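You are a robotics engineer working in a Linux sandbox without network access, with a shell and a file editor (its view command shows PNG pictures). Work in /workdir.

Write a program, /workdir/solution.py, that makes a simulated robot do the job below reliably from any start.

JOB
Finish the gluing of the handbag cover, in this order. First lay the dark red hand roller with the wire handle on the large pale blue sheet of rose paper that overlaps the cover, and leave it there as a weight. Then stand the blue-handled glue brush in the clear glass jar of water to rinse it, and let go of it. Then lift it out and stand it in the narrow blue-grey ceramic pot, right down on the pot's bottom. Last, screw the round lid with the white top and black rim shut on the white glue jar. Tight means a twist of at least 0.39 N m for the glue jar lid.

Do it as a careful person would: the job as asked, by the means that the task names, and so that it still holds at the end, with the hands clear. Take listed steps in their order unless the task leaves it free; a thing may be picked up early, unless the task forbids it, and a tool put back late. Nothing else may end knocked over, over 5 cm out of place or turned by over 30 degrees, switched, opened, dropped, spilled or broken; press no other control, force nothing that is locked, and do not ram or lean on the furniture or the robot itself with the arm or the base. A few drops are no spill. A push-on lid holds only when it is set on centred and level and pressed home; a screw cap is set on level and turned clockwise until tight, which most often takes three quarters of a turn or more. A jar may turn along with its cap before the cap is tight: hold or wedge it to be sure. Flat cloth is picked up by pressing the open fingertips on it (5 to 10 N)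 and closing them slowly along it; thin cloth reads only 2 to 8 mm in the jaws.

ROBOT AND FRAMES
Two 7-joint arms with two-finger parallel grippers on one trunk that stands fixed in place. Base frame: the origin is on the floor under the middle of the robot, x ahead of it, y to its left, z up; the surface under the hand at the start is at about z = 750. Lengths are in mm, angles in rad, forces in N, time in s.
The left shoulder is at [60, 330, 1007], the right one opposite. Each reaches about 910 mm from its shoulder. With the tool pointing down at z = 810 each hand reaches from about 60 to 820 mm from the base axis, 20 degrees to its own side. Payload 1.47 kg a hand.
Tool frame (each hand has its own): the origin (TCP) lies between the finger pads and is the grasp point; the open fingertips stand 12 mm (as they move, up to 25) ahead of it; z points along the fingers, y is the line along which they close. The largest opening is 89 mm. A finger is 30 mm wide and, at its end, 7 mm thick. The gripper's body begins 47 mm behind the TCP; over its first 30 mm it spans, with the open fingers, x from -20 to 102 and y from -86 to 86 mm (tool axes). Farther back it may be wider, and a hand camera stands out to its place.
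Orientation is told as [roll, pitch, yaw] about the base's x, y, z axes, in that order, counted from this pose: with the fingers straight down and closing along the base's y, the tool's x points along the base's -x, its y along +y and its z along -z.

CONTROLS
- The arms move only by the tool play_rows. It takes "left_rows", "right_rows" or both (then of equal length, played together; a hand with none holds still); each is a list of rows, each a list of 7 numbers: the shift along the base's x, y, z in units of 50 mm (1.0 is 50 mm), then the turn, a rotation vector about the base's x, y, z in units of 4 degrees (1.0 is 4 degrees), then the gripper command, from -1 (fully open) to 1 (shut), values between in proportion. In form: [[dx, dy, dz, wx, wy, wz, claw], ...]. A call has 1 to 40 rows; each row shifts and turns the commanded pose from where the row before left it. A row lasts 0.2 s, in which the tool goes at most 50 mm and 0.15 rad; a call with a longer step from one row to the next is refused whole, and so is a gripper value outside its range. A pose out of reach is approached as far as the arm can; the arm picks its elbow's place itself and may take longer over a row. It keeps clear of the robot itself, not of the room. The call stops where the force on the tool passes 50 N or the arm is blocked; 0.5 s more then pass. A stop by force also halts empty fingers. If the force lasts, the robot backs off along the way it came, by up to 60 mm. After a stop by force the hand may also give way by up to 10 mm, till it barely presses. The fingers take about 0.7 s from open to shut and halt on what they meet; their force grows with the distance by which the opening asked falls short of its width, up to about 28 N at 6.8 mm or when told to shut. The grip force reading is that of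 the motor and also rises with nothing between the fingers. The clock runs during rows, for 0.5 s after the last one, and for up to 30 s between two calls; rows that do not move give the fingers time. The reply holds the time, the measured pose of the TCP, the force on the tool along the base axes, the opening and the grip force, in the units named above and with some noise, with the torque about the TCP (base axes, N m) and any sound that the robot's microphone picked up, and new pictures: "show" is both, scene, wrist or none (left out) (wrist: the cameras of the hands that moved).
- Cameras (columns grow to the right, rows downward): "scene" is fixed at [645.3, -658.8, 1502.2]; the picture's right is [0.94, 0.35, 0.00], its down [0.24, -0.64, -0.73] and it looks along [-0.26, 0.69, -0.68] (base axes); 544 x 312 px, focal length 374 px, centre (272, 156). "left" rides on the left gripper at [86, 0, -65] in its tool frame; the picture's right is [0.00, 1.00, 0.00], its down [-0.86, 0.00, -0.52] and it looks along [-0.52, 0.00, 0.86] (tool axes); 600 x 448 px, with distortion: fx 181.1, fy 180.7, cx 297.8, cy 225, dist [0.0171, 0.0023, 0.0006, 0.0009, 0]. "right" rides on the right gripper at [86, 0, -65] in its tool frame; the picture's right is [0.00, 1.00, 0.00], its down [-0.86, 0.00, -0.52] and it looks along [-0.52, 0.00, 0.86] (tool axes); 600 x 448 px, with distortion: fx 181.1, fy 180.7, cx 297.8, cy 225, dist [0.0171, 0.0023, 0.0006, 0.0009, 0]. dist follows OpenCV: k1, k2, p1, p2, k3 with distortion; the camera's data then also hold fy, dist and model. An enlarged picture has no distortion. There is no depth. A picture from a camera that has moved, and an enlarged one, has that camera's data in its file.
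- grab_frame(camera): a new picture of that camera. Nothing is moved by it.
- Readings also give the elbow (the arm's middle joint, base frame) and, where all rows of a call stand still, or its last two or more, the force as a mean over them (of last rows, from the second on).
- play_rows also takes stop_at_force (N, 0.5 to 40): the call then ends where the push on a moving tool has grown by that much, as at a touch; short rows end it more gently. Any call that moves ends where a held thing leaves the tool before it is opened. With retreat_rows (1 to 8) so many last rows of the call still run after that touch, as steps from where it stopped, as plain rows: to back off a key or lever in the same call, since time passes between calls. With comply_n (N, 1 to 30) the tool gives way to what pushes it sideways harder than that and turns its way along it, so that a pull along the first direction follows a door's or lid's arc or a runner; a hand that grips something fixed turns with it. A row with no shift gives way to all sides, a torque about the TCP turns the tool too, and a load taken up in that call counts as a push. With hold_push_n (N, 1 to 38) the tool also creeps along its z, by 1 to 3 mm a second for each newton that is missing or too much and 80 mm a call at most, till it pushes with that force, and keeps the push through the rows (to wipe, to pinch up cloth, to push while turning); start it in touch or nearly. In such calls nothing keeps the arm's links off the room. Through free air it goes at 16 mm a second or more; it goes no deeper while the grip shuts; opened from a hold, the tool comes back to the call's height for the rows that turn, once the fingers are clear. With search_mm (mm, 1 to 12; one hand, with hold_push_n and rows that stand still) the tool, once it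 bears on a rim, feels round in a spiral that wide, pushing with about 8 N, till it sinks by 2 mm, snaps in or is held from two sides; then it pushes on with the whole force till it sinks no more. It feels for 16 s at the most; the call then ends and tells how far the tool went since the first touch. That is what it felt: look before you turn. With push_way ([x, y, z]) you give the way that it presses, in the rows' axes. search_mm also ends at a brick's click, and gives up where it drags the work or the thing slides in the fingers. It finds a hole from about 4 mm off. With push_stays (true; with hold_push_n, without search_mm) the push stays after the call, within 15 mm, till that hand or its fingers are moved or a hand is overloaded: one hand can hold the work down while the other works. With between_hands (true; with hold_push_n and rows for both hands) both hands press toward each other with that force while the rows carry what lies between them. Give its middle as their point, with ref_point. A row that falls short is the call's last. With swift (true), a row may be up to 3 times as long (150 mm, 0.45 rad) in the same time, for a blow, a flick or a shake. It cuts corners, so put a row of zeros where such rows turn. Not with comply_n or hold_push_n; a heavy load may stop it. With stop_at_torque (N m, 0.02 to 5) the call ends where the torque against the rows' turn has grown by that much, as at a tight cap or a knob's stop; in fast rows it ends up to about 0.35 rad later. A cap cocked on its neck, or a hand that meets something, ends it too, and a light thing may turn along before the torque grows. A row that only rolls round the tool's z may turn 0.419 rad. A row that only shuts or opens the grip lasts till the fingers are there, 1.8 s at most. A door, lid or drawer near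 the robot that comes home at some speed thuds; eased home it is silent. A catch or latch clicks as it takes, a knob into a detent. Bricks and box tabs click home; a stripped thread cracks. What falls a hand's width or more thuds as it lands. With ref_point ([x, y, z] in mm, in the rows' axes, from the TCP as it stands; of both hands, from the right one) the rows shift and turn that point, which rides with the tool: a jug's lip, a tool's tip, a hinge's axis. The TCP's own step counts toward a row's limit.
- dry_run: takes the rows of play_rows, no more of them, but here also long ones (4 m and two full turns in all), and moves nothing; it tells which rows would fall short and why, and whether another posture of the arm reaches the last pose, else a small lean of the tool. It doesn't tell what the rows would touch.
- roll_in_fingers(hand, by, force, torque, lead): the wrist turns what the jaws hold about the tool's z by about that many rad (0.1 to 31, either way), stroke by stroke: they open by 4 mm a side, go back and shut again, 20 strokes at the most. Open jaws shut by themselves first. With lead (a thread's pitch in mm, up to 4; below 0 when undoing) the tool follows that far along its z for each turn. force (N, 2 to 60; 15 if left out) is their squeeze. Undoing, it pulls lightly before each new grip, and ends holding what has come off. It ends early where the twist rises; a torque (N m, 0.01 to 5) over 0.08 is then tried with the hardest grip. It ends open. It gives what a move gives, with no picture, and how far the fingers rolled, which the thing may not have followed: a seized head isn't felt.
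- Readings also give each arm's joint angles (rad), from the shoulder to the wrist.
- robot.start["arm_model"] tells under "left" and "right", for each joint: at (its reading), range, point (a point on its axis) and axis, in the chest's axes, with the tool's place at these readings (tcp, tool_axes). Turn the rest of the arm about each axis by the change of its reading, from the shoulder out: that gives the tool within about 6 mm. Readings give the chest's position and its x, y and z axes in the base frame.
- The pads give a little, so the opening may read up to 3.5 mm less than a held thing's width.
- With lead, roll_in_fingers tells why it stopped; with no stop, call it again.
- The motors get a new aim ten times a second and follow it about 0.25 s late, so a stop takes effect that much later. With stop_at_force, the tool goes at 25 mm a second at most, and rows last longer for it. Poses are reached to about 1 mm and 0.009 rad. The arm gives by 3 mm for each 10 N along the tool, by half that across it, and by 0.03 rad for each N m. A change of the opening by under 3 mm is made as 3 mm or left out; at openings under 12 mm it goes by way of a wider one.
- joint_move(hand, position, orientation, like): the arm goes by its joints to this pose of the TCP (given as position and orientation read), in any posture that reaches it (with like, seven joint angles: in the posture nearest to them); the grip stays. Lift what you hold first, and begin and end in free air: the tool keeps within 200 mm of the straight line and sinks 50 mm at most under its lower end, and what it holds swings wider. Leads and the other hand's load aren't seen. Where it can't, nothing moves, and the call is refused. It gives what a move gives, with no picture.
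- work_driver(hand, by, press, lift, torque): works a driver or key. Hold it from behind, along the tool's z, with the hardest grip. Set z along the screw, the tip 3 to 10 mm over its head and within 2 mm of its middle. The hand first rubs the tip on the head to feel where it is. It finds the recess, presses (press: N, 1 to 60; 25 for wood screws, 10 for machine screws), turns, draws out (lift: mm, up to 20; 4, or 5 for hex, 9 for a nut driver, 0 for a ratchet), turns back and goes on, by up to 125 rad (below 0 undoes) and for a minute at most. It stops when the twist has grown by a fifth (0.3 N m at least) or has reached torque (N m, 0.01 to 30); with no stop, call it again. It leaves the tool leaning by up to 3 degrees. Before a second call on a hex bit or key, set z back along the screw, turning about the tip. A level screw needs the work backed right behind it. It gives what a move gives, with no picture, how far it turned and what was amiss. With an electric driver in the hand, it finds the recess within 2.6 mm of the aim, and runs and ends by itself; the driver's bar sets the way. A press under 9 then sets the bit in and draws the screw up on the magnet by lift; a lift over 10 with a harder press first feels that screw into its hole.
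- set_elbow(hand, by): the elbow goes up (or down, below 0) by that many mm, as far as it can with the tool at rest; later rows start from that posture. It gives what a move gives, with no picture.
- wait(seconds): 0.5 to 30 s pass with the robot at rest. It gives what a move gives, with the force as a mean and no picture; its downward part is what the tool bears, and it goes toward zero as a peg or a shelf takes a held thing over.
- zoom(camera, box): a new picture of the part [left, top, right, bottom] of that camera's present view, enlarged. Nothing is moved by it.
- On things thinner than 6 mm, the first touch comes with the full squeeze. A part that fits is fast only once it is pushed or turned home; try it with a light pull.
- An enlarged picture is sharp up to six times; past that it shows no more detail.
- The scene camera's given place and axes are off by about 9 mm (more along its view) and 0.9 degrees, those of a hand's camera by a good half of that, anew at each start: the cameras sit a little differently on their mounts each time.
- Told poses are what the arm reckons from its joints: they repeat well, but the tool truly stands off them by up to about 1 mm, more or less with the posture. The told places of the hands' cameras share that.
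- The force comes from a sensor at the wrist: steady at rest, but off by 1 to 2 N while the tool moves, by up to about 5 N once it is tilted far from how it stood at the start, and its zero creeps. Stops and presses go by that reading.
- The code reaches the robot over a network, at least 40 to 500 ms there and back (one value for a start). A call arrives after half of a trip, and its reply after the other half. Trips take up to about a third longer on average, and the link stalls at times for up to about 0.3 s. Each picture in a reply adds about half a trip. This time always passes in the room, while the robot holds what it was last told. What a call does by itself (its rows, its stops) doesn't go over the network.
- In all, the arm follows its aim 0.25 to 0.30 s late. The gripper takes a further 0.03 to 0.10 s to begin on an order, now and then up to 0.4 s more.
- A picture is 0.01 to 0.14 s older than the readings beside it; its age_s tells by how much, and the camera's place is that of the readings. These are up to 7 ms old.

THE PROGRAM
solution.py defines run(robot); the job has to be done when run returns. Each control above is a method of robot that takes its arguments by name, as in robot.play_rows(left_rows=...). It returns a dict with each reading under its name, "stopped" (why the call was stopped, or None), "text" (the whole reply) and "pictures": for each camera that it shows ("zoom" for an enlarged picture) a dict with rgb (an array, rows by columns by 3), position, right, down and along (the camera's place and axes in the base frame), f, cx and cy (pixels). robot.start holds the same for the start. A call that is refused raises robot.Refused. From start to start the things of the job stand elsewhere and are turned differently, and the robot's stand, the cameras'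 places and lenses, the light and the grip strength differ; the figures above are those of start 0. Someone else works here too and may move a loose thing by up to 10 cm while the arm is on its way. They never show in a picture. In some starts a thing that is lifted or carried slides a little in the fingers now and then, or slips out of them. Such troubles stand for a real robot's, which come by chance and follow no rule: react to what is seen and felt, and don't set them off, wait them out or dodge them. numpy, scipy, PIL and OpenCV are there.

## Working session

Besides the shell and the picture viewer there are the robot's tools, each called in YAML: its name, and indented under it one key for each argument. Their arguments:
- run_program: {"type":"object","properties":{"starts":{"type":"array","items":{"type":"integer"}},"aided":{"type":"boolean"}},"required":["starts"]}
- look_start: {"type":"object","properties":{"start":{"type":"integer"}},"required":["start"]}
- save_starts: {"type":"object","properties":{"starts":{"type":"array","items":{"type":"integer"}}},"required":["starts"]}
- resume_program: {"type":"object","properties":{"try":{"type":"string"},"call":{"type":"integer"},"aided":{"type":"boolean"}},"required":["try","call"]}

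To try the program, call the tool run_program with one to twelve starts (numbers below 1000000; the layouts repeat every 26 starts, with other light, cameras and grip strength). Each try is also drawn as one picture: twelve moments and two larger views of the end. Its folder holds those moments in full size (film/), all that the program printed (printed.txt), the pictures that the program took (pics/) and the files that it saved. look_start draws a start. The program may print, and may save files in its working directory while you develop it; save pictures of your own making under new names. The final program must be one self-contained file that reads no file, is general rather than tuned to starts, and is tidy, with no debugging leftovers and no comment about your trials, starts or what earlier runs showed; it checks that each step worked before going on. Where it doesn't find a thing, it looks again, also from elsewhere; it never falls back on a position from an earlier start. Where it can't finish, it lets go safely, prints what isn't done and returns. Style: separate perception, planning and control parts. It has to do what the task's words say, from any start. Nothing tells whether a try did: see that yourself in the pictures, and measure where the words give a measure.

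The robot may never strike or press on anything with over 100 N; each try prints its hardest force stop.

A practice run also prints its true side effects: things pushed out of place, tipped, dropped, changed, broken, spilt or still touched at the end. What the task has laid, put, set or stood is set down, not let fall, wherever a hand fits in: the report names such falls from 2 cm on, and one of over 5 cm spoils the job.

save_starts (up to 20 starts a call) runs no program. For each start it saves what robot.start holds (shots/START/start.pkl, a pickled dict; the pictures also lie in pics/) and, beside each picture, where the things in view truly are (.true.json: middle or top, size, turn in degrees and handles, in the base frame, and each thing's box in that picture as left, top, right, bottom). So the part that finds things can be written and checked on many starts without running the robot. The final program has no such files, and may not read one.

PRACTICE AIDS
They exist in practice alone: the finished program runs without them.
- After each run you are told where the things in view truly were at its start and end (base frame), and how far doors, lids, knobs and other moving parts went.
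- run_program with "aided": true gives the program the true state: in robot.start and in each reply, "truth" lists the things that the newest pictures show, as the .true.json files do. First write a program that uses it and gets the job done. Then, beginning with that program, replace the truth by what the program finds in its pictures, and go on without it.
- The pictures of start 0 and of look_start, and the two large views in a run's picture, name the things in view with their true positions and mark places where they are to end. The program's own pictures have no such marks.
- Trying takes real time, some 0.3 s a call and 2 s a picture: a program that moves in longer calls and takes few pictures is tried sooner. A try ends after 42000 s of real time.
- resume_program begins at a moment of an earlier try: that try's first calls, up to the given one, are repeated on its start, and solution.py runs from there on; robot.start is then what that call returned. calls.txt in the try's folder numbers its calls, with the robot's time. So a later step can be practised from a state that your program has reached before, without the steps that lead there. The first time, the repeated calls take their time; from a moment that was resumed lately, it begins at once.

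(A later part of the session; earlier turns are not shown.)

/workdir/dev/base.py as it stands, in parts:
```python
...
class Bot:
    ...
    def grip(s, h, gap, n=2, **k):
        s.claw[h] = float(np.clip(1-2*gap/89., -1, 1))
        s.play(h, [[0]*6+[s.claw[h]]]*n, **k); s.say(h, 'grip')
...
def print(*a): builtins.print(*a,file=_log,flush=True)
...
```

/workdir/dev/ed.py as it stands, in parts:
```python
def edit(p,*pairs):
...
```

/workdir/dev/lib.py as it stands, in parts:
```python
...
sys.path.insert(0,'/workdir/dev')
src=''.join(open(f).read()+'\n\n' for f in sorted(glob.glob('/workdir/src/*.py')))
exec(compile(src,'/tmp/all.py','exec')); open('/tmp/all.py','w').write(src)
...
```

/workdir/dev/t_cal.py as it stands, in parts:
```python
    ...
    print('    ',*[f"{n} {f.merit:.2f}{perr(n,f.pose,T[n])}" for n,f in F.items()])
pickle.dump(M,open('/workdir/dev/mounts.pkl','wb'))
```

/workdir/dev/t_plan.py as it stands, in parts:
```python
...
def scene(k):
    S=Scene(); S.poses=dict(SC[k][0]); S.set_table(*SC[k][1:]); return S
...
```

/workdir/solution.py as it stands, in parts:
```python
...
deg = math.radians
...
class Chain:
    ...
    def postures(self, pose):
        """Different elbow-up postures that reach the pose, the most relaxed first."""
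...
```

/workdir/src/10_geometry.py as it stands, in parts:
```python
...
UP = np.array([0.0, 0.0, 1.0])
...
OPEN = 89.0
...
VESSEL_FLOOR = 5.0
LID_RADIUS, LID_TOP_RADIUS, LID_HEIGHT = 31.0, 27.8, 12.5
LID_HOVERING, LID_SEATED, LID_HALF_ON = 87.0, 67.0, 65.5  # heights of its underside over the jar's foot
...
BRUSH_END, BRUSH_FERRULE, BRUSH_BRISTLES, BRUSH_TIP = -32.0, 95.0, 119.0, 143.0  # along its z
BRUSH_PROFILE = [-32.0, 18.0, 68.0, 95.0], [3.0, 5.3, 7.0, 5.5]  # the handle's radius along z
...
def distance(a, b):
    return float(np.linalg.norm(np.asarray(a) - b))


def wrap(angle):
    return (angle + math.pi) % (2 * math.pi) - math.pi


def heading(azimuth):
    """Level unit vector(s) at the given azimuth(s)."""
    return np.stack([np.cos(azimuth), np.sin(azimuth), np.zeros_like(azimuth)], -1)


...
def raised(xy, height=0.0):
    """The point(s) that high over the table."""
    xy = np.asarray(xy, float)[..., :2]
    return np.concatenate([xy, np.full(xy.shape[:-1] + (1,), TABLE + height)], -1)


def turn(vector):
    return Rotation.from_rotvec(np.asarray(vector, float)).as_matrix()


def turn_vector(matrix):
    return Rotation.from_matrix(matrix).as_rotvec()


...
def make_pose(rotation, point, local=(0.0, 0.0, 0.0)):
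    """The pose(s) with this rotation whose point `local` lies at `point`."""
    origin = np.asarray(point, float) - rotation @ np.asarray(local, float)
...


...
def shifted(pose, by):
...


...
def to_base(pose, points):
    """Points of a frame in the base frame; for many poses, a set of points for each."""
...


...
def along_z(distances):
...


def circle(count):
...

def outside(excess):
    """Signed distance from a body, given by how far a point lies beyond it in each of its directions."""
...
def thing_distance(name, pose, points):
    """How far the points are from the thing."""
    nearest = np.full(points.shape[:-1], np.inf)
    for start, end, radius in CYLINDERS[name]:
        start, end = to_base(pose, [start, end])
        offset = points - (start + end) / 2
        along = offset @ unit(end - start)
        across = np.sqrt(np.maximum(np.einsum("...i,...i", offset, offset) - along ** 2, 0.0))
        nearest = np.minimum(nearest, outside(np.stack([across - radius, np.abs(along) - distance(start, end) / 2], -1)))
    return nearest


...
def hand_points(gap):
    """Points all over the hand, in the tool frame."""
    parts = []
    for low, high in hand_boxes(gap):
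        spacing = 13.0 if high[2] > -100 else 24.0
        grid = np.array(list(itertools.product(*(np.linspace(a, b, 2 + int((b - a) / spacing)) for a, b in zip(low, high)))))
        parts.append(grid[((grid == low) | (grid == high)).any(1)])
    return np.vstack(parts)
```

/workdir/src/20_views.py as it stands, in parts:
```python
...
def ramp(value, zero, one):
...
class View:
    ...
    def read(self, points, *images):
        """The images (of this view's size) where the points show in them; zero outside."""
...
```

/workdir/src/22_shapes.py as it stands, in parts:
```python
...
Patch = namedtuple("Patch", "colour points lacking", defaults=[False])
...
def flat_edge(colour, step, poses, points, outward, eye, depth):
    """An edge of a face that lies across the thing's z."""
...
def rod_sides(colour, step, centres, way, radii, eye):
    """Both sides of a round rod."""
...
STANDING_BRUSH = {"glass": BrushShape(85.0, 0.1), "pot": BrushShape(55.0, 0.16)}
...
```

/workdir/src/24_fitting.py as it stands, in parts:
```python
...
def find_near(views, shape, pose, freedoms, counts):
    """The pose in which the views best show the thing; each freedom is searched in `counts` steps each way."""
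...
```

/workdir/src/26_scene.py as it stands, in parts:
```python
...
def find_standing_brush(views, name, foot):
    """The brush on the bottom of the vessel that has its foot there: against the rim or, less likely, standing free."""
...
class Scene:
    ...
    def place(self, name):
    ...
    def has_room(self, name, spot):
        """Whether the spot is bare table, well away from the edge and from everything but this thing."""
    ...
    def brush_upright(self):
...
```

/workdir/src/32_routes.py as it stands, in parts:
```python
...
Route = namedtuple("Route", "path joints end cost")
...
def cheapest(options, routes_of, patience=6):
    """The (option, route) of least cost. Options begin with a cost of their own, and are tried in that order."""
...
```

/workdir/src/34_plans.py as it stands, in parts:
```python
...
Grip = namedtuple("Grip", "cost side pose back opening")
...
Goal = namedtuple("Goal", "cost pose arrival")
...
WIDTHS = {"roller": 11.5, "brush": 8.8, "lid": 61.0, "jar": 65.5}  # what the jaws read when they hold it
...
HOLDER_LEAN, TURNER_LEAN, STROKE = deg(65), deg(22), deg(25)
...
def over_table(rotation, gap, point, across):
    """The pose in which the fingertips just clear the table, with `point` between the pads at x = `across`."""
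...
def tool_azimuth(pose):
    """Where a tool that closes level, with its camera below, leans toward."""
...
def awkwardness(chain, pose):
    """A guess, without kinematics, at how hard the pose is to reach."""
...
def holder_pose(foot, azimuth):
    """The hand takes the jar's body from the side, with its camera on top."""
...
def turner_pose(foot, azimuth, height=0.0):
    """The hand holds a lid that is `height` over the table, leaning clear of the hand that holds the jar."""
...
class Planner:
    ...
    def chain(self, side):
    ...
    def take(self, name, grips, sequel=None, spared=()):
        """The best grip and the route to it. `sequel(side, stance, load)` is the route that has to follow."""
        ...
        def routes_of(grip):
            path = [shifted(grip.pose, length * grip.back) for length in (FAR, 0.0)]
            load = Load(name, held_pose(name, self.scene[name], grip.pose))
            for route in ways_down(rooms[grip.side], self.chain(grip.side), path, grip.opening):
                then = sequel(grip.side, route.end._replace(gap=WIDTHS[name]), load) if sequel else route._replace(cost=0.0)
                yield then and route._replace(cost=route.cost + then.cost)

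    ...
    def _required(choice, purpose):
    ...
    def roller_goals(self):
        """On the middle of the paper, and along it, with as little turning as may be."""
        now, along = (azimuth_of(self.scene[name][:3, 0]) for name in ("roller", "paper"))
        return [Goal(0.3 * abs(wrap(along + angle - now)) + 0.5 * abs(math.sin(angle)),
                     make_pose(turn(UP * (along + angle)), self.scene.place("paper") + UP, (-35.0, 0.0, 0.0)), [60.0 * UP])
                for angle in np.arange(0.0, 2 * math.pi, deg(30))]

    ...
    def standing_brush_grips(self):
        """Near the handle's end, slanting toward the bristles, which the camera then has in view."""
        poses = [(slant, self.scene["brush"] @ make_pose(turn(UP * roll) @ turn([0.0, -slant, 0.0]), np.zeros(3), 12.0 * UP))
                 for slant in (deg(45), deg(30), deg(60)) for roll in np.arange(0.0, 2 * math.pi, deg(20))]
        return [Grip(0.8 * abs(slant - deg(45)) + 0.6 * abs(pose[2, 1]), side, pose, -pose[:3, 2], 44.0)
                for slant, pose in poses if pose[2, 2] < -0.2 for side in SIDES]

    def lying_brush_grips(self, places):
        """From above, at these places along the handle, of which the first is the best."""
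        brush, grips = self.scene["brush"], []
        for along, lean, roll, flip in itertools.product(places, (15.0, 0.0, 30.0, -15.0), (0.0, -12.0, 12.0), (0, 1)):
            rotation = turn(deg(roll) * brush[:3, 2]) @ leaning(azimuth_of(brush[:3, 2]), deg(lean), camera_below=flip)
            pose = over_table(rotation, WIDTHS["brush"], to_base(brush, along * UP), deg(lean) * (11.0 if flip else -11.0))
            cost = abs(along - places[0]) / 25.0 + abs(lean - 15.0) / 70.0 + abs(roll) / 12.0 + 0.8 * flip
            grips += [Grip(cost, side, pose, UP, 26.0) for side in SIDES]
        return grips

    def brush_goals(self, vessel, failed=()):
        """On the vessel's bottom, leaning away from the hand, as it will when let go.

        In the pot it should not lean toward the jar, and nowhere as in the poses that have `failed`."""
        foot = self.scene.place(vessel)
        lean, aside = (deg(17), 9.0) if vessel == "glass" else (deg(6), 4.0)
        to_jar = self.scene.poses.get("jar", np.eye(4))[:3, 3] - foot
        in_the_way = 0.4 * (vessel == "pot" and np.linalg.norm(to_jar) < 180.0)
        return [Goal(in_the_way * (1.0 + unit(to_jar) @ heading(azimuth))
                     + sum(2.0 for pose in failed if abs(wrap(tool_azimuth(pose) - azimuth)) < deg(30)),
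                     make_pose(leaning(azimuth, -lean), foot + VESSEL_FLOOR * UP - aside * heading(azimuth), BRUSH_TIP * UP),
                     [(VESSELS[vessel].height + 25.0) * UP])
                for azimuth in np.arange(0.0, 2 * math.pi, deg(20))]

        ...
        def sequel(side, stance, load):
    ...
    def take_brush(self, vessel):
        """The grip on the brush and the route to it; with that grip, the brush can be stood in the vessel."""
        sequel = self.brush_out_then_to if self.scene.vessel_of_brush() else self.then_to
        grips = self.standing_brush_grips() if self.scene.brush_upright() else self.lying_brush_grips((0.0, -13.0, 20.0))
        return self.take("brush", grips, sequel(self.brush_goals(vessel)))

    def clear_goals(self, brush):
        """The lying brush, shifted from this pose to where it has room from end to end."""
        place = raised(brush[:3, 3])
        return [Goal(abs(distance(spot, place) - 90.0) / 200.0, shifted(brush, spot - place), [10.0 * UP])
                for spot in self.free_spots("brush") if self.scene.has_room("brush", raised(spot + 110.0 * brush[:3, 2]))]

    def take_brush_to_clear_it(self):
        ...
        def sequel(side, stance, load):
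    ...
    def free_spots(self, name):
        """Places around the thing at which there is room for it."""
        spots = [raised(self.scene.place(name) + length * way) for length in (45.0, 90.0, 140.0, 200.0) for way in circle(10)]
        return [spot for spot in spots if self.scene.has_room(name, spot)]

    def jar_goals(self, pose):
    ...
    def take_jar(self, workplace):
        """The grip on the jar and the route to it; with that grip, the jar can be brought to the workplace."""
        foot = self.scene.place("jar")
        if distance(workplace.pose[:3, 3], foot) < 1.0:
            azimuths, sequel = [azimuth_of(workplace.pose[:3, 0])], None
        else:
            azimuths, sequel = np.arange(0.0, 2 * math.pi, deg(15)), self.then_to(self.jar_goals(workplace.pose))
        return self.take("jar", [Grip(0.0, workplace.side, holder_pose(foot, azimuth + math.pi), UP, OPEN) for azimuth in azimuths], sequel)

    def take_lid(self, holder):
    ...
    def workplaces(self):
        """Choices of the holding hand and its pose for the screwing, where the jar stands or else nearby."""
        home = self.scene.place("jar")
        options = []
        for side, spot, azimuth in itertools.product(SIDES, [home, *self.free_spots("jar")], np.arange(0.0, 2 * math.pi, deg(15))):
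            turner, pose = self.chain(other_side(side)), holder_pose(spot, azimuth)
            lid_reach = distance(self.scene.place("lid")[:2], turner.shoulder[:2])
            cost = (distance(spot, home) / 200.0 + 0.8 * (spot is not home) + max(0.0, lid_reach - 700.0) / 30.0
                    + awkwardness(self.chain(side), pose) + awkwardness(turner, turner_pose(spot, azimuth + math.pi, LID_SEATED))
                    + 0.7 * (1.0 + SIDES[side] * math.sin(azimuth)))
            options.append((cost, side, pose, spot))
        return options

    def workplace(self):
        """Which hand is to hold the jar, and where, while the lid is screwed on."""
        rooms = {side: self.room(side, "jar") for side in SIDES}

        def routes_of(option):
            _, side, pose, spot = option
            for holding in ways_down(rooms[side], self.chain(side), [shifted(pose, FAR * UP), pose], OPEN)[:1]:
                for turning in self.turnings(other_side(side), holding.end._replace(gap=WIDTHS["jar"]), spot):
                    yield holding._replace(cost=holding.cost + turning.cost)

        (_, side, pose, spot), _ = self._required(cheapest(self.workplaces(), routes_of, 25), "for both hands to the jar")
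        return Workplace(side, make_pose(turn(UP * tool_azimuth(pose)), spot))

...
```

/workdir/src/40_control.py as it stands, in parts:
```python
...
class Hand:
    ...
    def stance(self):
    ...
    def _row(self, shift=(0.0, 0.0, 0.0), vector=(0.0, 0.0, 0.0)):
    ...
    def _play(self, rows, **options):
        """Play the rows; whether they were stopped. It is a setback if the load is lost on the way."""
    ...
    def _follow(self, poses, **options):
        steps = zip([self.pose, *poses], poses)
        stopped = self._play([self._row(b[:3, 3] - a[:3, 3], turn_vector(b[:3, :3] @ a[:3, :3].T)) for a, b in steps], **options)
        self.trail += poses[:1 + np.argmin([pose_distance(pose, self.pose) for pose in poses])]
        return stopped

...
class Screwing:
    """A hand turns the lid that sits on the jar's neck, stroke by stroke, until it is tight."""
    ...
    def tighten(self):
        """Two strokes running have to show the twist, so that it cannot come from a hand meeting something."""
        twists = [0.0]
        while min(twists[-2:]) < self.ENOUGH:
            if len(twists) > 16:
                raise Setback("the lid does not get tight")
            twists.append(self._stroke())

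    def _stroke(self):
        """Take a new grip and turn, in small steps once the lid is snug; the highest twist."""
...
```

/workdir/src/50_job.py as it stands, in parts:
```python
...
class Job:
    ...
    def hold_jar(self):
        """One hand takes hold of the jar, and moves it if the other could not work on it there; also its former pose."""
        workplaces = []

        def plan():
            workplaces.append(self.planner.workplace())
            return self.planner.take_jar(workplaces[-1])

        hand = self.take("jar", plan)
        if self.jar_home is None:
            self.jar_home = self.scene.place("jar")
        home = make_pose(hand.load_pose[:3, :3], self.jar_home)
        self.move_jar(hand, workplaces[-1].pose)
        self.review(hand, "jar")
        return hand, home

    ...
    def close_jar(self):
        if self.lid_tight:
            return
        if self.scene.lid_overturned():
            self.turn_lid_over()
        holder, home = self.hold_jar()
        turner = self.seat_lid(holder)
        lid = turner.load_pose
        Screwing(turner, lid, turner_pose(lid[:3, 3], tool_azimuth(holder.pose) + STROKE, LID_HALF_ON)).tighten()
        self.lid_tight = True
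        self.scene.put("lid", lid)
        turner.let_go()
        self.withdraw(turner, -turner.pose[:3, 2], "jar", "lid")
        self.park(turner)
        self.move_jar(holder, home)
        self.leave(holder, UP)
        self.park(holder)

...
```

```bash
cd /workdir; cp -r src /tmp/src_before_tidy; sed -n 105,120p src/20_views.py; echo ---; sed -n 100,108p src/22_shapes.py; echo ---; sed -n 143,158p src/22_shapes.py; echo ---; sed -n 6,16p src/24_fitting.py; echo ---; sed -n 28,42p src/26_scene.py; echo ---; sed -n 112,126p src/26_scene.py; echo ---; sed -n 58,70p src/32_routes.py; grep -n "np.arange(0.0, 2 \* math.pi" src/*.py | wc -l;  grep -n "2 \* math.pi" src/*.py | cut -c1-150
```

```text
        return {
            "tint": b - r,
            "blush": r - g,
            "not wood": not_wood,
            "clutter": not_wood * (1.0 - paper),
            "wire": np.maximum(not_wood * ramp(blue, 1.15, 1.0), ramp(blue, 0.9, 1.0) * ramp(streak, 0.08, 0.25)),
            "solid": solid,
            "red": red,
            "paper": np.maximum(paper, pale * ramp(smooth[..., 2], 240.0, 258.0) * ramp(blue, 0.6, 0.8)),
            "lid": np.maximum(pale * ramp(blue, 0.8, 1.0), ramp(light, -0.2, 0.1) * ramp(np.abs(blue - 1.17), 0.2, 0.1)),
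            "shaded lid": ramp(light, -0.8, -0.35) * ramp(blue, 0.65, 0.9),
            "black": np.maximum(ramp(light, -0.5, -0.9), solid * ramp(light, -0.1, -0.5)),
            "grey": solid * ramp(blue, 1.25, 1.08),
            "jar": solid * ramp(blue, 1.1, 0.98),
            "pot": ramp(blue + 0.3 * ramp(light, -0.5, -0.9), 0.92, 1.06) * ramp(light, 0.4, 0.0),
            "glass": ramp(blue, 0.12, 0.35) * ramp(blue, 1.2, 1.05) * ramp(np.abs(light), 0.7, 0.5),
---
    def patches(self, poses):
        top = Patch(self.colour, to_base(poses, LID_HEIGHT * UP + 0.6 * LID_TOP_RADIUS * circle(8)))
        around = Patch(self.colour, to_base(poses, LID_HEIGHT * UP + 1.2 * LID_RADIUS * circle(8)), lacking=True)
        return [top, around] if self.alone else [top]

    def edges(self, poses, eye):
        return [flat_edge(self.colour, "tint", poses, LID_HEIGHT * UP + LID_TOP_RADIUS * circle(32), circle(32), eye, 15.0)]


---
    def __init__(self, shown, convincing, absent=None):
        self.shown, self.convincing, self.absent = shown, convincing, absent

    def patches(self, poses):
        spots = to_base(poses, [self.anchor])
        return [Patch("handle", spots), Patch(self.absent, spots + 20.0 * circle(8), lacking=True)] if self.absent else []

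    def edges(self, poses, eye):
        way = poses[:, :3, 2]
        along = np.linspace(BRUSH_END + 6.0, min(self.shown, BRUSH_FERRULE) - 6.0, 12)
        end, ferrule, bristles = np.moveaxis(to_base(poses, along_z([BRUSH_END, BRUSH_FERRULE, BRUSH_BRISTLES])), 1, 0)
        sides = rod_sides("handle", "handle", to_base(poses, along_z(along)), way, np.interp(along, *BRUSH_PROFILE), eye)
        butt = rod_end("handle", "handle", end, -way, 3.0, eye)
        collar = rod_end("handle", "blue", ferrule, way, 5.0, eye)
        if self.shown < BRUSH_FERRULE:
            return [sides, butt]
---
# The merit of a finding is its score, counted in the least score that is convincing.
Finding = namedtuple("Finding", "pose merit")


def pooled(readings):
    """The mean over the points and the views, of which sharp ones count more; and how much of the points is seen."""
    values, seen, grain = np.moveaxis(np.array(readings), 1, 0)
    weights = seen / (2.0 + grain ** 2)
    return ((values * weights).sum((0, 2)) + 0.05) / (weights.sum((0, 2)) + 0.1), seen.mean(2).sum(0) / math.sqrt(len(seen))


---
        standing[standing] = (seen > 0) & (bare == 0)
        heights[standing] = level + CELL / 2
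    return (ndimage.distance_transform_edt(np.arange(0.0, 220.0, CELL) >= heights[..., None]) * CELL).astype(np.float32)


def find_standing_brush(views, name, foot):
    """The brush on the bottom of the vessel that has its foot there: against the rim or, less likely, standing free."""
    vessel, shape = VESSELS[name], STANDING_BRUSH[name]
    upright = make_pose(FINGERS_DOWN, foot + VESSEL_FLOOR * UP, BRUSH_TIP * UP)
    tilts = [twist_about(upright, vector, foot) for vector in np.diag([0.12, 0.12, 0.0])[:2]]
    free = find_near(views, shape, upright, np.vstack([tilts, np.diag([9.0, 9.0, 1.5, 0.0, 0.0, 0.0])[:3]]), (3, 3, 1, 1, 0))
    radius, findings = vessel.mouth - 7.0, [Finding(free.pose, 0.7 * free.merit)]
    for back, aside in ((0.97, 0.0), (0.85, 0.4), (0.85, -0.4), (0.6, 0.0), (0.2, 0.0)):
        tips = foot + (VESSEL_FLOOR + 3.0) * UP + radius * (aside * np.cross(UP, circle(72)) - back * circle(72))
        rests = foot + vessel.height * UP + radius * circle(72)
---
        fits = [Fit(SHAPES[name], pose, 0.05 * SHAPES[name].freedoms) for name, pose in self.poses.items()
                if name not in ("roller", "brush") and pose[2, 3] < TABLE + 10.0]
        if fits:
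            settle([view], fits, (20, 12, 8, 5), [view.camera])

    def _search(self, views, name):
        findings = [find_on_table(views, SHAPES[name], self.area)]
        if name == "brush":
            findings += [find_standing_brush(views, vessel, self.place(vessel)) for vessel in STANDING_BRUSH if vessel in self.poses]
        if name == "jar":
            findings.append(find_on_table(views, CLOSED_JAR, self.area))
        if name == "lid" and "jar" in self.poses:
            findings.append(find_lid_on_jar(views, self.place("jar")))
        return best_of(findings)

---
    """The route of the arm from its stance along the path; None if it cannot go that way."""
    if cost == math.inf:
        return None
    chain = stance.chain
    postures = chain.track(stance.joints, densify([stance.pose, *path], 45.0, 0.25))
    if postures is None:
        return None
    balls = np.vstack([chain.balls(joints)[5:] for joints in postures[::-2]])
    cost += crowding(room.clearance(balls[:, :3], balls[:, 3]) / 2) + chain.strain(postures).max()
    return Route(path, stance.joints, stance._replace(pose=path[-1], joints=postures[-1]), cost) if cost < math.inf else None


def overhead(chain, pose):
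10
src/10_geometry.py:48:    return (angle + math.pi) % (2 * math.pi) - math.pi
src/10_geometry.py:186:    return heading(np.arange(count) * 2 * math.pi / count)
src/22_shapes.py:122:    headings, convincing = np.arange(0.0, 2 * math.pi, deg(6)), 0.15
src/22_shapes.py:140:    headings = np.arange(0.0, 2 * math.pi, deg(5))
src/32_routes.py:112:    for swing in [yaw] + [yaw - math.copysign(2 * math.pi, yaw)] * int(abs(yaw) > deg(100)):
src/34_plans.py:134:                for angle in np.arange(0.0, 2 * math.pi, deg(30))]
src/34_plans.py:141:                 for slant in (deg(45), deg(30), deg(60)) for roll in np.arange(0.0, 2 * math.pi, deg(20))]
src/34_plans.py:167:                for azimuth in np.arange(0.0, 2 * math.pi, deg(20))]
src/34_plans.py:221:            azimuths, sequel = np.arange(0.0, 2 * math.pi, deg(15)), self.then_to(self.jar_goals(workplace.pose))
src/34_plans.py:230:        grips = [Grip(0.0, side, turner_pose(lid, azimuth), UP, 78.0) for azimuth in np.arange(0.0, 2 * math.pi, deg(12))]
src/34_plans.py:236:                 for side in SIDES for azimuth in np.arange(0.0, 2 * math.pi, deg(12))]
src/34_plans.py:243:                for spot in self.free_spots("lid") for azimuth in np.arange(0.0, 2 * math.pi, deg(30))]
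src/34_plans.py:260:        for side, spot, azimuth in itertools.product(SIDES, [home, *self.free_spots("jar")], np.arange(0.0, 2 * math.pi, deg(15)))
```

```bash
cd /workdir; cat > /tmp/tidy.py <<'EOF'
import sys,re,glob
sys.path.insert(0,'/workdir/dev')
from ed import edit
for f in glob.glob('/workdir/src/*.py'):
    s=open(f).read()
    s2=re.sub(r"np\.arange\(0\.0, 2 \* math\.pi, deg\((\d+)\)\)", r"all_round(\1)", s)
    if s2!=s: open(f,'w').write(s2)
edit('src/10_geometry.py',
 ('def heading(azimuth):', 'def all_round(degrees):\n    """Angles over a full turn, so many degrees apart."""\n    return np.arange(0.0, 2 * math.pi, deg(degrees))\n\n\ndef heading(azimuth):'),
 ("        nearest = np.minimum(nearest, outside(np.stack([across - radius, np.abs(along) - distance(start, end) / 2], -1)))\n",
  "        excess = np.stack([across - radius, np.abs(along) - distance(start, end) / 2], -1)\n        nearest = np.minimum(nearest, outside(excess))\n"),
 ("        grid = np.array(list(itertools.product(*(np.linspace(a, b, 2 + int((b - a) / spacing)) for a, b in zip(low, high)))))\n",
  "        ticks = [np.linspace(a, b, 2 + int((b - a) / spacing)) for a, b in zip(low, high)]\n        grid = np.array(list(itertools.product(*ticks)))\n"))
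edit('src/20_views.py',
 ('''            "lid": np.maximum(pale * ramp(blue, 0.8, 1.0), ramp(light, -0.2, 0.1) * ramp(np.abs(blue - 1.17), 0.2, 0.1)),\n''',
  '''            "lid": np.maximum(pale * ramp(blue, 0.8, 1.0),\n                              ramp(light, -0.2, 0.1) * ramp(np.abs(blue - 1.17), 0.2, 0.1)),\n'''))
edit('src/22_shapes.py',
 ('''        return [flat_edge(self.colour, "tint", poses, LID_HEIGHT * UP + LID_TOP_RADIUS * circle(32), circle(32), eye, 15.0)]\n''',
  '''        outline = LID_HEIGHT * UP + LID_TOP_RADIUS * circle(32)\n        return [flat_edge(self.colour, "tint", poses, outline, circle(32), eye, 15.0)]\n'''),
 ('''        spots = to_base(poses, [self.anchor])
        return [Patch("handle", spots), Patch(self.absent, spots + 20.0 * circle(8), lacking=True)] if self.absent else []\n''',
  '''        if not self.absent:
            return []
        spots = to_base(poses, [self.anchor])
        return [Patch("handle", spots), Patch(self.absent, spots + 20.0 * circle(8), lacking=True)]\n'''),
 ('''        sides = rod_sides("handle", "handle", to_base(poses, along_z(along)), way, np.interp(along, *BRUSH_PROFILE), eye)\n''',
  '''        radii = np.interp(along, *BRUSH_PROFILE)\n        sides = rod_sides("handle", "handle", to_base(poses, along_z(along)), way, radii, eye)\n'''))
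edit('src/24_fitting.py',
 ('''    return ((values * weights).sum((0, 2)) + 0.05) / (weights.sum((0, 2)) + 0.1), seen.mean(2).sum(0) / math.sqrt(len(seen))\n''',
  '''    mean = ((values * weights).sum((0, 2)) + 0.05) / (weights.sum((0, 2)) + 0.1)\n    return mean, seen.mean(2).sum(0) / math.sqrt(len(seen))\n'''))
edit('src/26_scene.py',
 ('''    free = find_near(views, shape, upright, np.vstack([tilts, np.diag([9.0, 9.0, 1.5, 0.0, 0.0, 0.0])[:3]]), (3, 3, 1, 1, 0))\n''',
  '''    shifts = np.diag([9.0, 9.0, 1.5, 0.0, 0.0, 0.0])[:3]\n    free = find_near(views, shape, upright, np.vstack([tilts, shifts]), (3, 3, 1, 1, 0))\n'''),
 ('''            findings += [find_standing_brush(views, vessel, self.place(vessel)) for vessel in STANDING_BRUSH if vessel in self.poses]\n''',
  '''            findings += [find_standing_brush(views, vessel, self.place(vessel))\n                         for vessel in STANDING_BRUSH if vessel in self.poses]\n'''))
edit('src/32_routes.py',
 ('''    return Route(path, stance.joints, stance._replace(pose=path[-1], joints=postures[-1]), cost) if cost < math.inf else None\n''',
  '''    end = stance._replace(pose=path[-1], joints=postures[-1])\n    return Route(path, stance.joints, end, cost) if cost < math.inf else None\n'''))
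edit('src/34_plans.py',
 ('''                then = sequel(grip.side, route.end._replace(gap=WIDTHS[name]), load) if sequel else route._replace(cost=0.0)\n''',
  '''                holding = route.end._replace(gap=WIDTHS[name])\n                then = sequel(grip.side, holding, load) if sequel else route._replace(cost=0.0)\n'''),
 ('''        return [Goal(0.3 * abs(wrap(along + angle - now)) + 0.5 * abs(math.sin(angle)),
                     make_pose(turn(UP * (along + angle)), self.scene.place("paper") + UP, (-35.0, 0.0, 0.0)), [60.0 * UP])
''','''        middle = self.scene.place("paper") + UP
        return [Goal(0.3 * abs(wrap(along + angle - now)) + 0.5 * abs(math.sin(angle)),
                     make_pose(turn(UP * (along + angle)), middle, (-35.0, 0.0, 0.0)), [60.0 * UP])
'''),
 ('''        poses = [(slant, self.scene["brush"] @ make_pose(turn(UP * roll) @ turn([0.0, -slant, 0.0]), np.zeros(3), 12.0 * UP))
''','''        brush = self.scene["brush"]
        poses = [(slant, brush @ make_pose(turn(UP * roll) @ turn([0.0, -slant, 0.0]), np.zeros(3), 12.0 * UP))
'''),
 ('''            pose = over_table(rotation, WIDTHS["brush"], to_base(brush, along * UP), deg(lean) * (11.0 if flip else -11.0))
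''','''            across = deg(lean) * (11.0 if flip else -11.0)
            pose = over_table(rotation, WIDTHS["brush"], to_base(brush, along * UP), across)
'''),
 ('''        in_the_way = 0.4 * (vessel == "pot" and np.linalg.norm(to_jar) < 180.0)
''','''        in_the_way = 0.4 * (vessel == "pot" and np.linalg.norm(to_jar) < 180.0)
        floor = foot + VESSEL_FLOOR * UP
'''),
 ('foot + VESSEL_FLOOR * UP - aside * heading(azimuth), BRUSH_TIP * UP),','floor - aside * heading(azimuth), BRUSH_TIP * UP),'),
 ('''        grips = self.standing_brush_grips() if self.scene.brush_upright() else self.lying_brush_grips((0.0, -13.0, 20.0))
''','''        upright = self.scene.brush_upright()
        grips = self.standing_brush_grips() if upright else self.lying_brush_grips((0.0, -13.0, 20.0))
'''),
 ('''        place = raised(brush[:3, 3])
        return [Goal(abs(distance(spot, place) - 90.0) / 200.0, shifted(brush, spot - place), [10.0 * UP])
                for spot in self.free_spots("brush") if self.scene.has_room("brush", raised(spot + 110.0 * brush[:3, 2]))]
''','''        place, to_ferrule = raised(brush[:3, 3]), 110.0 * brush[:3, 2]
        return [Goal(abs(distance(spot, place) - 90.0) / 200.0, shifted(brush, spot - place), [10.0 * UP])
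                for spot in self.free_spots("brush") if self.scene.has_room("brush", raised(spot + to_ferrule))]
'''),
 ('''        spots = [raised(self.scene.place(name) + length * way) for length in (45.0, 90.0, 140.0, 200.0) for way in circle(10)]
''','''        spots = [raised(self.scene.place(name) + length * way)
                 for length in (45.0, 90.0, 140.0, 200.0) for way in circle(10)]
'''),
 ('''        return self.take("jar", [Grip(0.0, workplace.side, holder_pose(foot, azimuth + math.pi), UP, OPEN) for azimuth in azimuths], sequel)
''','''        grips = [Grip(0.0, workplace.side, holder_pose(foot, azimuth + math.pi), UP, OPEN) for azimuth in azimuths]
        return self.take("jar", grips, sequel)
'''),
 ('''                    + awkwardness(self.chain(side), pose) + awkwardness(turner, turner_pose(spot, azimuth + math.pi, LID_SEATED))
''','''                    + awkwardness(self.chain(side), pose)
                    + awkwardness(turner, turner_pose(spot, azimuth + math.pi, LID_SEATED))
'''),
 ('''        (_, side, pose, spot), _ = self._required(cheapest(self.workplaces(), routes_of, 25), "for both hands to the jar")
''','''        best = cheapest(self.workplaces(), routes_of, 25)
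        (_, side, pose, spot), _ = self._required(best, "for both hands to the jar")
'''))
edit('src/40_control.py',
 ('''        steps = zip([self.pose, *poses], poses)
        stopped = self._play([self._row(b[:3, 3] - a[:3, 3], turn_vector(b[:3, :3] @ a[:3, :3].T)) for a, b in steps], **options)
''','''        rows = [self._row(b[:3, 3] - a[:3, 3], turn_vector(b[:3, :3] @ a[:3, :3].T))
                for a, b in zip([self.pose, *poses], poses)]
        stopped = self._play(rows, **options)
'''),
 ('''        """Two strokes running have to show the twist, so that it cannot come from a hand meeting something."""
''','''        """The twist reached. Two strokes running have to show it, so that it is not from a hand meeting something."""
'''),
 ('''            twists.append(self._stroke())
''','''            twists.append(self._stroke())
        return twists[-1]
'''))
edit('src/50_job.py',
 ('"""One hand takes hold of the jar, and moves it if the other could not work on it there; also its former pose."""',
  '"""A hand takes the jar, and moves it if the other could not work on it there; that hand, and the jar\'s home."""'),
 ('''        Screwing(turner, lid, turner_pose(lid[:3, 3], tool_azimuth(holder.pose) + STROKE, LID_HALF_ON)).tighten()
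''','''        grip = turner_pose(lid[:3, 3], tool_azimuth(holder.pose) + STROKE, LID_HALF_ON)
        twist = Screwing(turner, lid, grip).tighten()
        print(f"The lid has taken a twist of {twist:.2f} N m.")
'''))
EOF
python /tmp/tidy.py; awk 'length>120 {print FILENAME": "FNR": "length}' src/*.py; dev/build.sh final; python -m pyflakes solution.py 2>&1 | head; diff -r /tmp/src_before_tidy src | grep -c '^[<>]'
```

```text
2085 lines
python3.13: No module named pyflakes
104
```

```bash
cd /workdir; cat src/20_views.py src/22_shapes.py
```

```text
# =============================================================================
# Perception
# =============================================================================

def ramp(value, zero, one):
    return np.clip((value - zero) / (one - zero), 0.0, 1.0)


@cache
def table_grid():
    """The cells of the work area as points at the table's height, indexed by x, then y."""
    xs, ys = (np.arange(low, high, CELL) for low, high in zip(*WORK_AREA))
    return raised(np.stack(np.meshgrid(xs, ys, indexing="ij"), -1))


class Camera:
    """A hand's camera. It sits a little off its told place, by a shift and a turn in its own axes."""

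    PLAY = np.array([4.0, 4.0, 7.0, 0.009, 0.009, 0.009])  # of the mount
    SWAY = np.array([1.5, 1.5, 1.5, 0.012, 0.012, 0.012])  # of the arm, from one posture to another

    def __init__(self, expected=np.zeros(6), play=PLAY, wood=None):
        self.offset = self.expected = expected
        self.play, self.wood = play, wood

    def for_one_posture(self):
        """A copy whose place can be fitted to a single view."""
        return Camera(self.offset, self.SWAY, self.wood)

    def place(self, told, change=0.0):
        offset = self.offset + change
        return told @ make_pose(turn(offset[3:]), offset[:3])

    def wood_among(self, colours):
        """The colour of the table's wood, which is the warmest one around, among these of a picture."""
        coolness = np.log(colours[:, 2] / colours[:, 0])
        warmest = np.percentile(coolness, 15) if self.wood is None else math.log(self.wood[2] / self.wood[0])
        wooden = colours[np.abs(coolness - warmest) < 0.2]
        if len(wooden) > 30:
            self.wood = np.median(wooden, 0)
        return self.wood


class View:
    """A picture, with the geometry that ties its pixels to the base frame."""

    def __init__(self, picture, camera, tool, gap):
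        self.rgb, self.camera, self.tool, self.gap = picture["rgb"], camera, tool, gap
        self.focal = np.array([picture["f"], picture.get("fy", picture["f"])])
        self.centre = np.array([picture["cx"], picture["cy"]])
        self.lens = np.array(picture.get("dist", np.zeros(5)), float)
        axes = np.array([picture["right"], picture["down"], picture["along"]]).T
        self.told = make_pose(turn(turn_vector(axes)), picture["position"])
        self.refresh()

    def refresh(self):
        """Take over what is now known of the camera's place."""
        self.pose = self.camera.place(self.told)
        self.eye = self.pose[:3, 3]
        self.unhidden = np.ones(self.rgb.shape[:2], np.float32)
        for corners in box_corners(hand_boxes(self.gap)[:11] + [[-2.0], [2.0]]):
            corners[:, 2] = np.maximum(corners[:, 2], -72.0)
            outline = cv2.convexHull(np.round(self.project(to_base(self.tool, corners))).astype(np.int32))
            cv2.fillConvexPoly(self.unhidden, outline, 0.0)

    def project(self, points):
        """Pixels of the points; far outside the picture for those that are not ahead of the camera."""
        local = to_local(self.pose, points).astype(np.float32)
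        depth = np.maximum(local[..., 2], 1e-3)
        x, y = np.clip(local[..., 0] / depth, -4, 4), np.clip(local[..., 1] / depth, -4, 4)
        k1, k2, p1, p2, k3 = self.lens.tolist()
        (fx, fy), (cx, cy) = self.focal.tolist(), self.centre.tolist()
        r2 = x * x + y * y
        radial = 1 + r2 * (k1 + r2 * (k2 + r2 * k3))
        return np.stack([cx + fx * (x * radial + 2 * p1 * x * y + p2 * (r2 + 2 * x * x)),
                         cy + fy * (y * radial + 2 * p2 * x * y + p1 * (r2 + 2 * y * y))], -1) - 0.5

    def grain(self, points):
        """How large a pixel is at the points."""
        return np.linalg.norm(points - self.eye, axis=-1) / self.focal[0]

    def sees(self, point):
        return self.read(point[None], self.unhidden)[0][0] > 0.5

    def read(self, points, *images):
        """The images (of this view's size) where the points show in them; zero outside."""
        pixels = self.project(points).reshape(-1, 2)
        rows = np.pad(pixels, ((0, 1024 - len(pixels) % 1024), (0, 0))).reshape(-1, 1024, 2)
        return [cv2.remap(image, rows, None, cv2.INTER_LINEAR).reshape((-1,) + image.shape[2:])[:len(pixels)]
                .reshape(np.shape(points)[:-1] + image.shape[2:]) for image in images]

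    @cached_property
    def colours(self):
        """Maps of how well each pixel fits the things' colours, all judged against the table's wood."""
        smooth = cv2.GaussianBlur(self.rgb.astype(np.float32) + 8.0, (0, 0), 0.6)
        samples, seen = self.read(table_grid()[::2, ::2], smooth, self.unhidden)
        r, g, b = np.moveaxis(smooth / self.camera.wood_among(samples[seen > 0.99]), -1, 0)
        blue, green, light = np.log(b / r), np.log(g / np.sqrt(r * b)), np.log(r * g * b) / 3
        solid = ramp(blue, 0.15, 0.7)
        red = ramp(green, -0.3, -0.55)
        not_wood = np.maximum(ramp(blue, 0.1, 0.35), red)
        streak = cv2.morphologyEx(light, cv2.MORPH_BLACKHAT, np.ones((11, 11), np.uint8))
        pale = ramp(light, 0.25, 0.5) * ramp(blue, 1.6, 1.45)
        paper = pale * ramp(blue, 0.95, 1.15)
        return {
            "tint": b - r,
            "blush": r - g,
            "not wood": not_wood,
            "clutter": not_wood * (1.0 - paper),
            "wire": np.maximum(not_wood * ramp(blue, 1.15, 1.0), ramp(blue, 0.9, 1.0) * ramp(streak, 0.08, 0.25)),
            "solid": solid,
            "red": red,
            "paper": np.maximum(paper, pale * ramp(smooth[..., 2], 240.0, 258.0) * ramp(blue, 0.6, 0.8)),
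            "lid": np.maximum(pale * ramp(blue, 0.8, 1.0),
                              ramp(light, -0.2, 0.1) * ramp(np.abs(blue - 1.17), 0.2, 0.1)),
            "shaded lid": ramp(light, -0.8, -0.35) * ramp(blue, 0.65, 0.9),
            "black": np.maximum(ramp(light, -0.5, -0.9), solid * ramp(light, -0.1, -0.5)),
            "grey": solid * ramp(blue, 1.25, 1.08),
            "jar": solid * ramp(blue, 1.1, 0.98),
            "pot": ramp(blue + 0.3 * ramp(light, -0.5, -0.9), 0.92, 1.06) * ramp(light, 0.4, 0.0),
            "glass": ramp(blue, 0.12, 0.35) * ramp(blue, 1.2, 1.05) * ramp(np.abs(light), 0.7, 0.5),
            "water": ramp(blue, 0.12, 0.35) * ramp(blue, 0.95, 0.75) * ramp(np.abs(light), 0.5, 0.3),
            "handle": ramp(blue, 0.7, 1.45) * ramp(light, 0.75, 0.55),
            "blue": ramp(blue, 0.95, 1.4),
        }
# A shape tells how a thing looks from `eye`, for many poses at once. A patch is a set of points that
# have a colour, or lack it. An edge is a stretch of outline with that colour up to `depth` inside of
# it and not outside; the colour map `step` falls right at the edge. `slack` widens the margin allowed.
Patch = namedtuple("Patch", "colour points lacking", defaults=[False])
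Edge = namedtuple("Edge", "colour step points outward depth slack", defaults=[1.0])


def flat_edge(colour, step, poses, points, outward, eye, depth):
    """An edge of a face that lies across the thing's z."""
    points = to_base(poses, points)
    tangents = np.cross(UP, outward) @ np.swapaxes(poses[:, :3, :3], 1, 2)
    return Edge(colour, step, points, unit(np.cross(points - eye, tangents)), depth)


def rod_sides(colour, step, centres, way, radii, eye):
    """Both sides of a round rod."""
    side = unit(np.cross(way[:, None], centres - eye))
    outward, radii = np.hstack([side, -side]), np.tile(radii, 2)
    return Edge(colour, step, np.hstack([centres, centres]) + radii[:, None] * outward, outward, radii)


def rod_end(colour, step, centres, way, radius, eye):
    """The flat end of a round rod that points along `way`."""
    ray = unit(centres - eye)
    side = unit(np.cross(way, ray))
    outward = np.cross(ray, side)
    rim = centres + radius * unit(outward - way * np.sum(outward * way, 1, keepdims=True))
    points = rim[:, None] + np.array([[-0.2], [0.0], [0.2]]) * radius * side[:, None]
    return Edge(colour, step, points, np.repeat(outward[:, None], 3, 1), 10.0, slack=2.5)


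def joined(*edges):
    """Edges of the same colour as one."""
    depth = np.concatenate([np.broadcast_to(edge.depth, edge.points.shape[1]) for edge in edges])
    return edges[0]._replace(points=np.hstack([edge.points for edge in edges]),
                             outward=np.hstack([edge.outward for edge in edges]), depth=depth)


class Shape:
    """The defaults suit a round thing: how to search for it on the table, and what score proves it."""

    stride, headings, convincing = 1, [0.0], 0.3
    lying, anchor = np.eye(3), np.zeros(3)  # its axes at heading 0; the point that a search grid places
    height = 0.0  # of that point

    @property
    def freedoms(self):
        return np.diag([30.0, 30.0, 0.0, 0.0, 0.0, 0.5])[[0, 1, 5] if len(self.headings) > 1 else [0, 1]]

    def laid(self, spots, azimuth):
        return make_pose(turn(UP * azimuth) @ self.lying, raised(spots, self.height), self.anchor)


class VesselShape(Shape):
    """An upright round thing, given by its radii at some heights; `inner` is the colour in its mouth."""

    def __init__(self, inner, outer, profile, convincing):
        self.inner, self.outer, self.convincing = inner, outer, convincing
        self.heights, self.radii = np.array(profile).T

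    def patches(self, poses):
        return [Patch(self.inner, to_base(poses, self.heights[-1] * UP + 0.55 * self.radii[-1] * circle(6))),
                Patch(self.outer, to_base(poses, along_z([0.1, 0.35, 0.6]) * self.heights[-1]))]

    def edges(self, poses, eye):
        feet, around = poses[:, :3, 3], circle(24)
        growth = 1.0 / np.maximum(eye[2] - TABLE - self.heights, 5.0)
        widest = ((((feet - eye) @ around.T)[..., None] + self.radii) * growth).argmax(-1)
        arcs = feet[:, None] + self.radii[widest, None] * around + along_z(self.heights[widest])
        away = (feet - eye)[:, :2]
        swing = np.arccos(-self.radii[0] / np.maximum(np.linalg.norm(away, axis=1, keepdims=True), self.radii[0]))
        sides = heading(np.arctan2(away[:, 1:], away[:, :1]) + swing * np.repeat([-1.0, 1.0], 4))
        walls = feet[:, None] + self.radii[0] * sides + along_z([0.2, 0.4, 0.6, 0.8] * 2) * self.heights[1]
        return [joined(Edge(self.outer, "tint", arcs, unit(np.cross(arcs - eye, np.cross(UP, around))), 15.0),
                       Edge(self.outer, "tint", walls, sides, 15.0))]


class OverturnedLidShape(VesselShape):
    """The lid on its back, which is black all over."""

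    lying, anchor = FINGERS_DOWN, LID_HEIGHT * UP

    def __init__(self, convincing):
        super().__init__("black", "black", [(0.0, LID_RADIUS), (LID_HEIGHT, LID_RADIUS)], convincing)

    def patches(self, poses):
        around = Patch("black", to_base(poses, self.anchor / 2 + 1.45 * LID_RADIUS * circle(12)), lacking=True)
        return [Patch("black", to_base(poses, 0.7 * LID_RADIUS * circle(8))), around, around]

    def edges(self, poses, eye):
        return super().edges(poses @ make_pose(self.lying, self.anchor), eye)


class LidShape(Shape):
    """The lid's white top; where it lies `alone`, nothing round it has that colour."""

    def __init__(self, colour, alone, convincing):
        self.colour, self.alone, self.convincing = colour, alone, convincing

    def patches(self, poses):
        top = Patch(self.colour, to_base(poses, LID_HEIGHT * UP + 0.6 * LID_TOP_RADIUS * circle(8)))
        around = Patch(self.colour, to_base(poses, LID_HEIGHT * UP + 1.2 * LID_RADIUS * circle(8)), lacking=True)
        return [top, around] if self.alone else [top]

    def edges(self, poses, eye):
        outline = LID_HEIGHT * UP + LID_TOP_RADIUS * circle(32)
        return [flat_edge(self.colour, "tint", poses, outline, circle(32), eye, 15.0)]


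class PaperShape(Shape):
    stride, headings, convincing = 2, np.arange(0.0, math.pi, deg(6)), 0.45

    def patches(self, poses):
        return [Patch("paper", to_base(poses, np.vstack([35.0 * circle(8), 62.0 * circle(12)])))]

    def edges(self, poses, eye):
        outward = np.repeat(circle(4), 10, 0)
        square = outward + np.cross(UP, outward) * np.tile(np.linspace(-0.88, 0.88, 10), 4)[:, None]
        return [flat_edge("paper", "tint", poses, square * [*PAPER_SIZE / 2, 0.0] + 0.6 * UP, outward, eye, 30.0)]


class RollerShape(Shape):
    headings, convincing = all_round(6), 0.15

    def patches(self, poses):
        return [Patch("red", to_base(poses, ROLLER_RADIUS * UP + 4.0 * circle(4)))]

    def edges(self, poses, eye):
        axle = to_base(poses, [(0.0, y, ROLLER_RADIUS) for y in np.linspace(-28.0, 28.0, 7)])
        across = poses[:, :3, 1]
        rubber = joined(rod_sides("red", "blush", axle[:, 1:-1], across, np.full(5, 10.0), eye),
                        rod_end("red", "blush", axle[:, 0], -across, 2.0, eye),
                        rod_end("red", "blush", axle[:, -1], across, 2.0, eye))
        wire = np.array([(-x, side * (1.2 + 0.085 * x), 9.5 - 0.075 * x) for side in (-1, 1) for x in range(32, 95, 8)])
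        return [rubber, flat_edge("wire", "wire", poses, wire, np.sign(wire * [0, 1, 0]), eye, 1.7)]


class BrushShape(Shape):
    """The brush, or only its handle up to `shown` along its z; where it lies, the colour `absent` is not beside it."""

    headings = all_round(5)
    lying, anchor, height = turn([0.0, deg(92.5), 0.0]), along_z(63.0), 7.0

    def __init__(self, shown, convincing, absent=None):
        self.shown, self.convincing, self.absent = shown, convincing, absent

    def patches(self, poses):
        if not self.absent:
            return []
        spots = to_base(poses, [self.anchor])
        return [Patch("handle", spots), Patch(self.absent, spots + 20.0 * circle(8), lacking=True)]

    def edges(self, poses, eye):
        way = poses[:, :3, 2]
        along = np.linspace(BRUSH_END + 6.0, min(self.shown, BRUSH_FERRULE) - 6.0, 12)
        end, ferrule, bristles = np.moveaxis(to_base(poses, along_z([BRUSH_END, BRUSH_FERRULE, BRUSH_BRISTLES])), 1, 0)
        radii = np.interp(along, *BRUSH_PROFILE)
        sides = rod_sides("handle", "handle", to_base(poses, along_z(along)), way, radii, eye)
        butt = rod_end("handle", "handle", end, -way, 3.0, eye)
        collar = rod_end("handle", "blue", ferrule, way, 5.0, eye)
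        if self.shown < BRUSH_FERRULE:
            return [sides, butt]
        if self.shown == BRUSH_FERRULE:
            return [joined(sides, butt), collar]
        head = rod_sides("grey", "solid", to_base(poses, along_z([101.0, 107.0, 113.0])), way, np.full(3, 9.0), eye)
        return [joined(sides, butt, collar), joined(head, rod_end("grey", "solid", bristles, way, 5.0, eye))]


class UprightBrushShape(BrushShape):
    """The brush standing on its bristles on the table."""

    headings = [0.0]
    lying, anchor, height = FINGERS_DOWN, along_z(BRUSH_TIP), 0.0

    def patches(self, poses):
        return [Patch("handle", to_base(poses, along_z([40.0, 55.0, 70.0, 85.0])))]


SHAPES = {
    "paper": PaperShape(),
    "lid": LidShape("lid", True, 0.55),
    "roller": RollerShape(),
    "brush": BrushShape(BRUSH_TIP, 0.15, "handle"),
    "glass": VesselShape("water", "glass", [(3.0, 33.0), (43.0, 33.0)], 0.2),
    "pot": VesselShape("pot", "solid", [(0.0, 26.0), (85.0, 26.0)], 0.3),
    "jar": VesselShape("jar", "solid", [(0.0, 33.0), (55.0, 33.0), (74.0, 27.3)], 0.4),
}
CLOSED_JAR = VesselShape("lid", "solid", [(0.0, 33.0), (55.0, 33.0), (77.0, 30.0)], 0.4)
SHADED_LID = LidShape("shaded lid", True, 0.55)
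LID_ON_JAR = LidShape("lid", False, 0.3)
STANDING_BRUSH = {"glass": BrushShape(85.0, 0.1), "pot": BrushShape(55.0, 0.16)}
HELD_SHAPES = {"brush": BrushShape(BRUSH_FERRULE, 0.15), "lid": LidShape("shaded lid", False, 0.25)}
# After a fall the lid may lie on its back, and the brush may lie with its ferrule on edge, or stand.
FALLEN_SHAPES = {"lid": [OverturnedLidShape(0.42)],
                 "brush": [BrushShape(BRUSH_FERRULE, 0.06, "not wood"), UprightBrushShape(BRUSH_FERRULE, 0.15)]}
```

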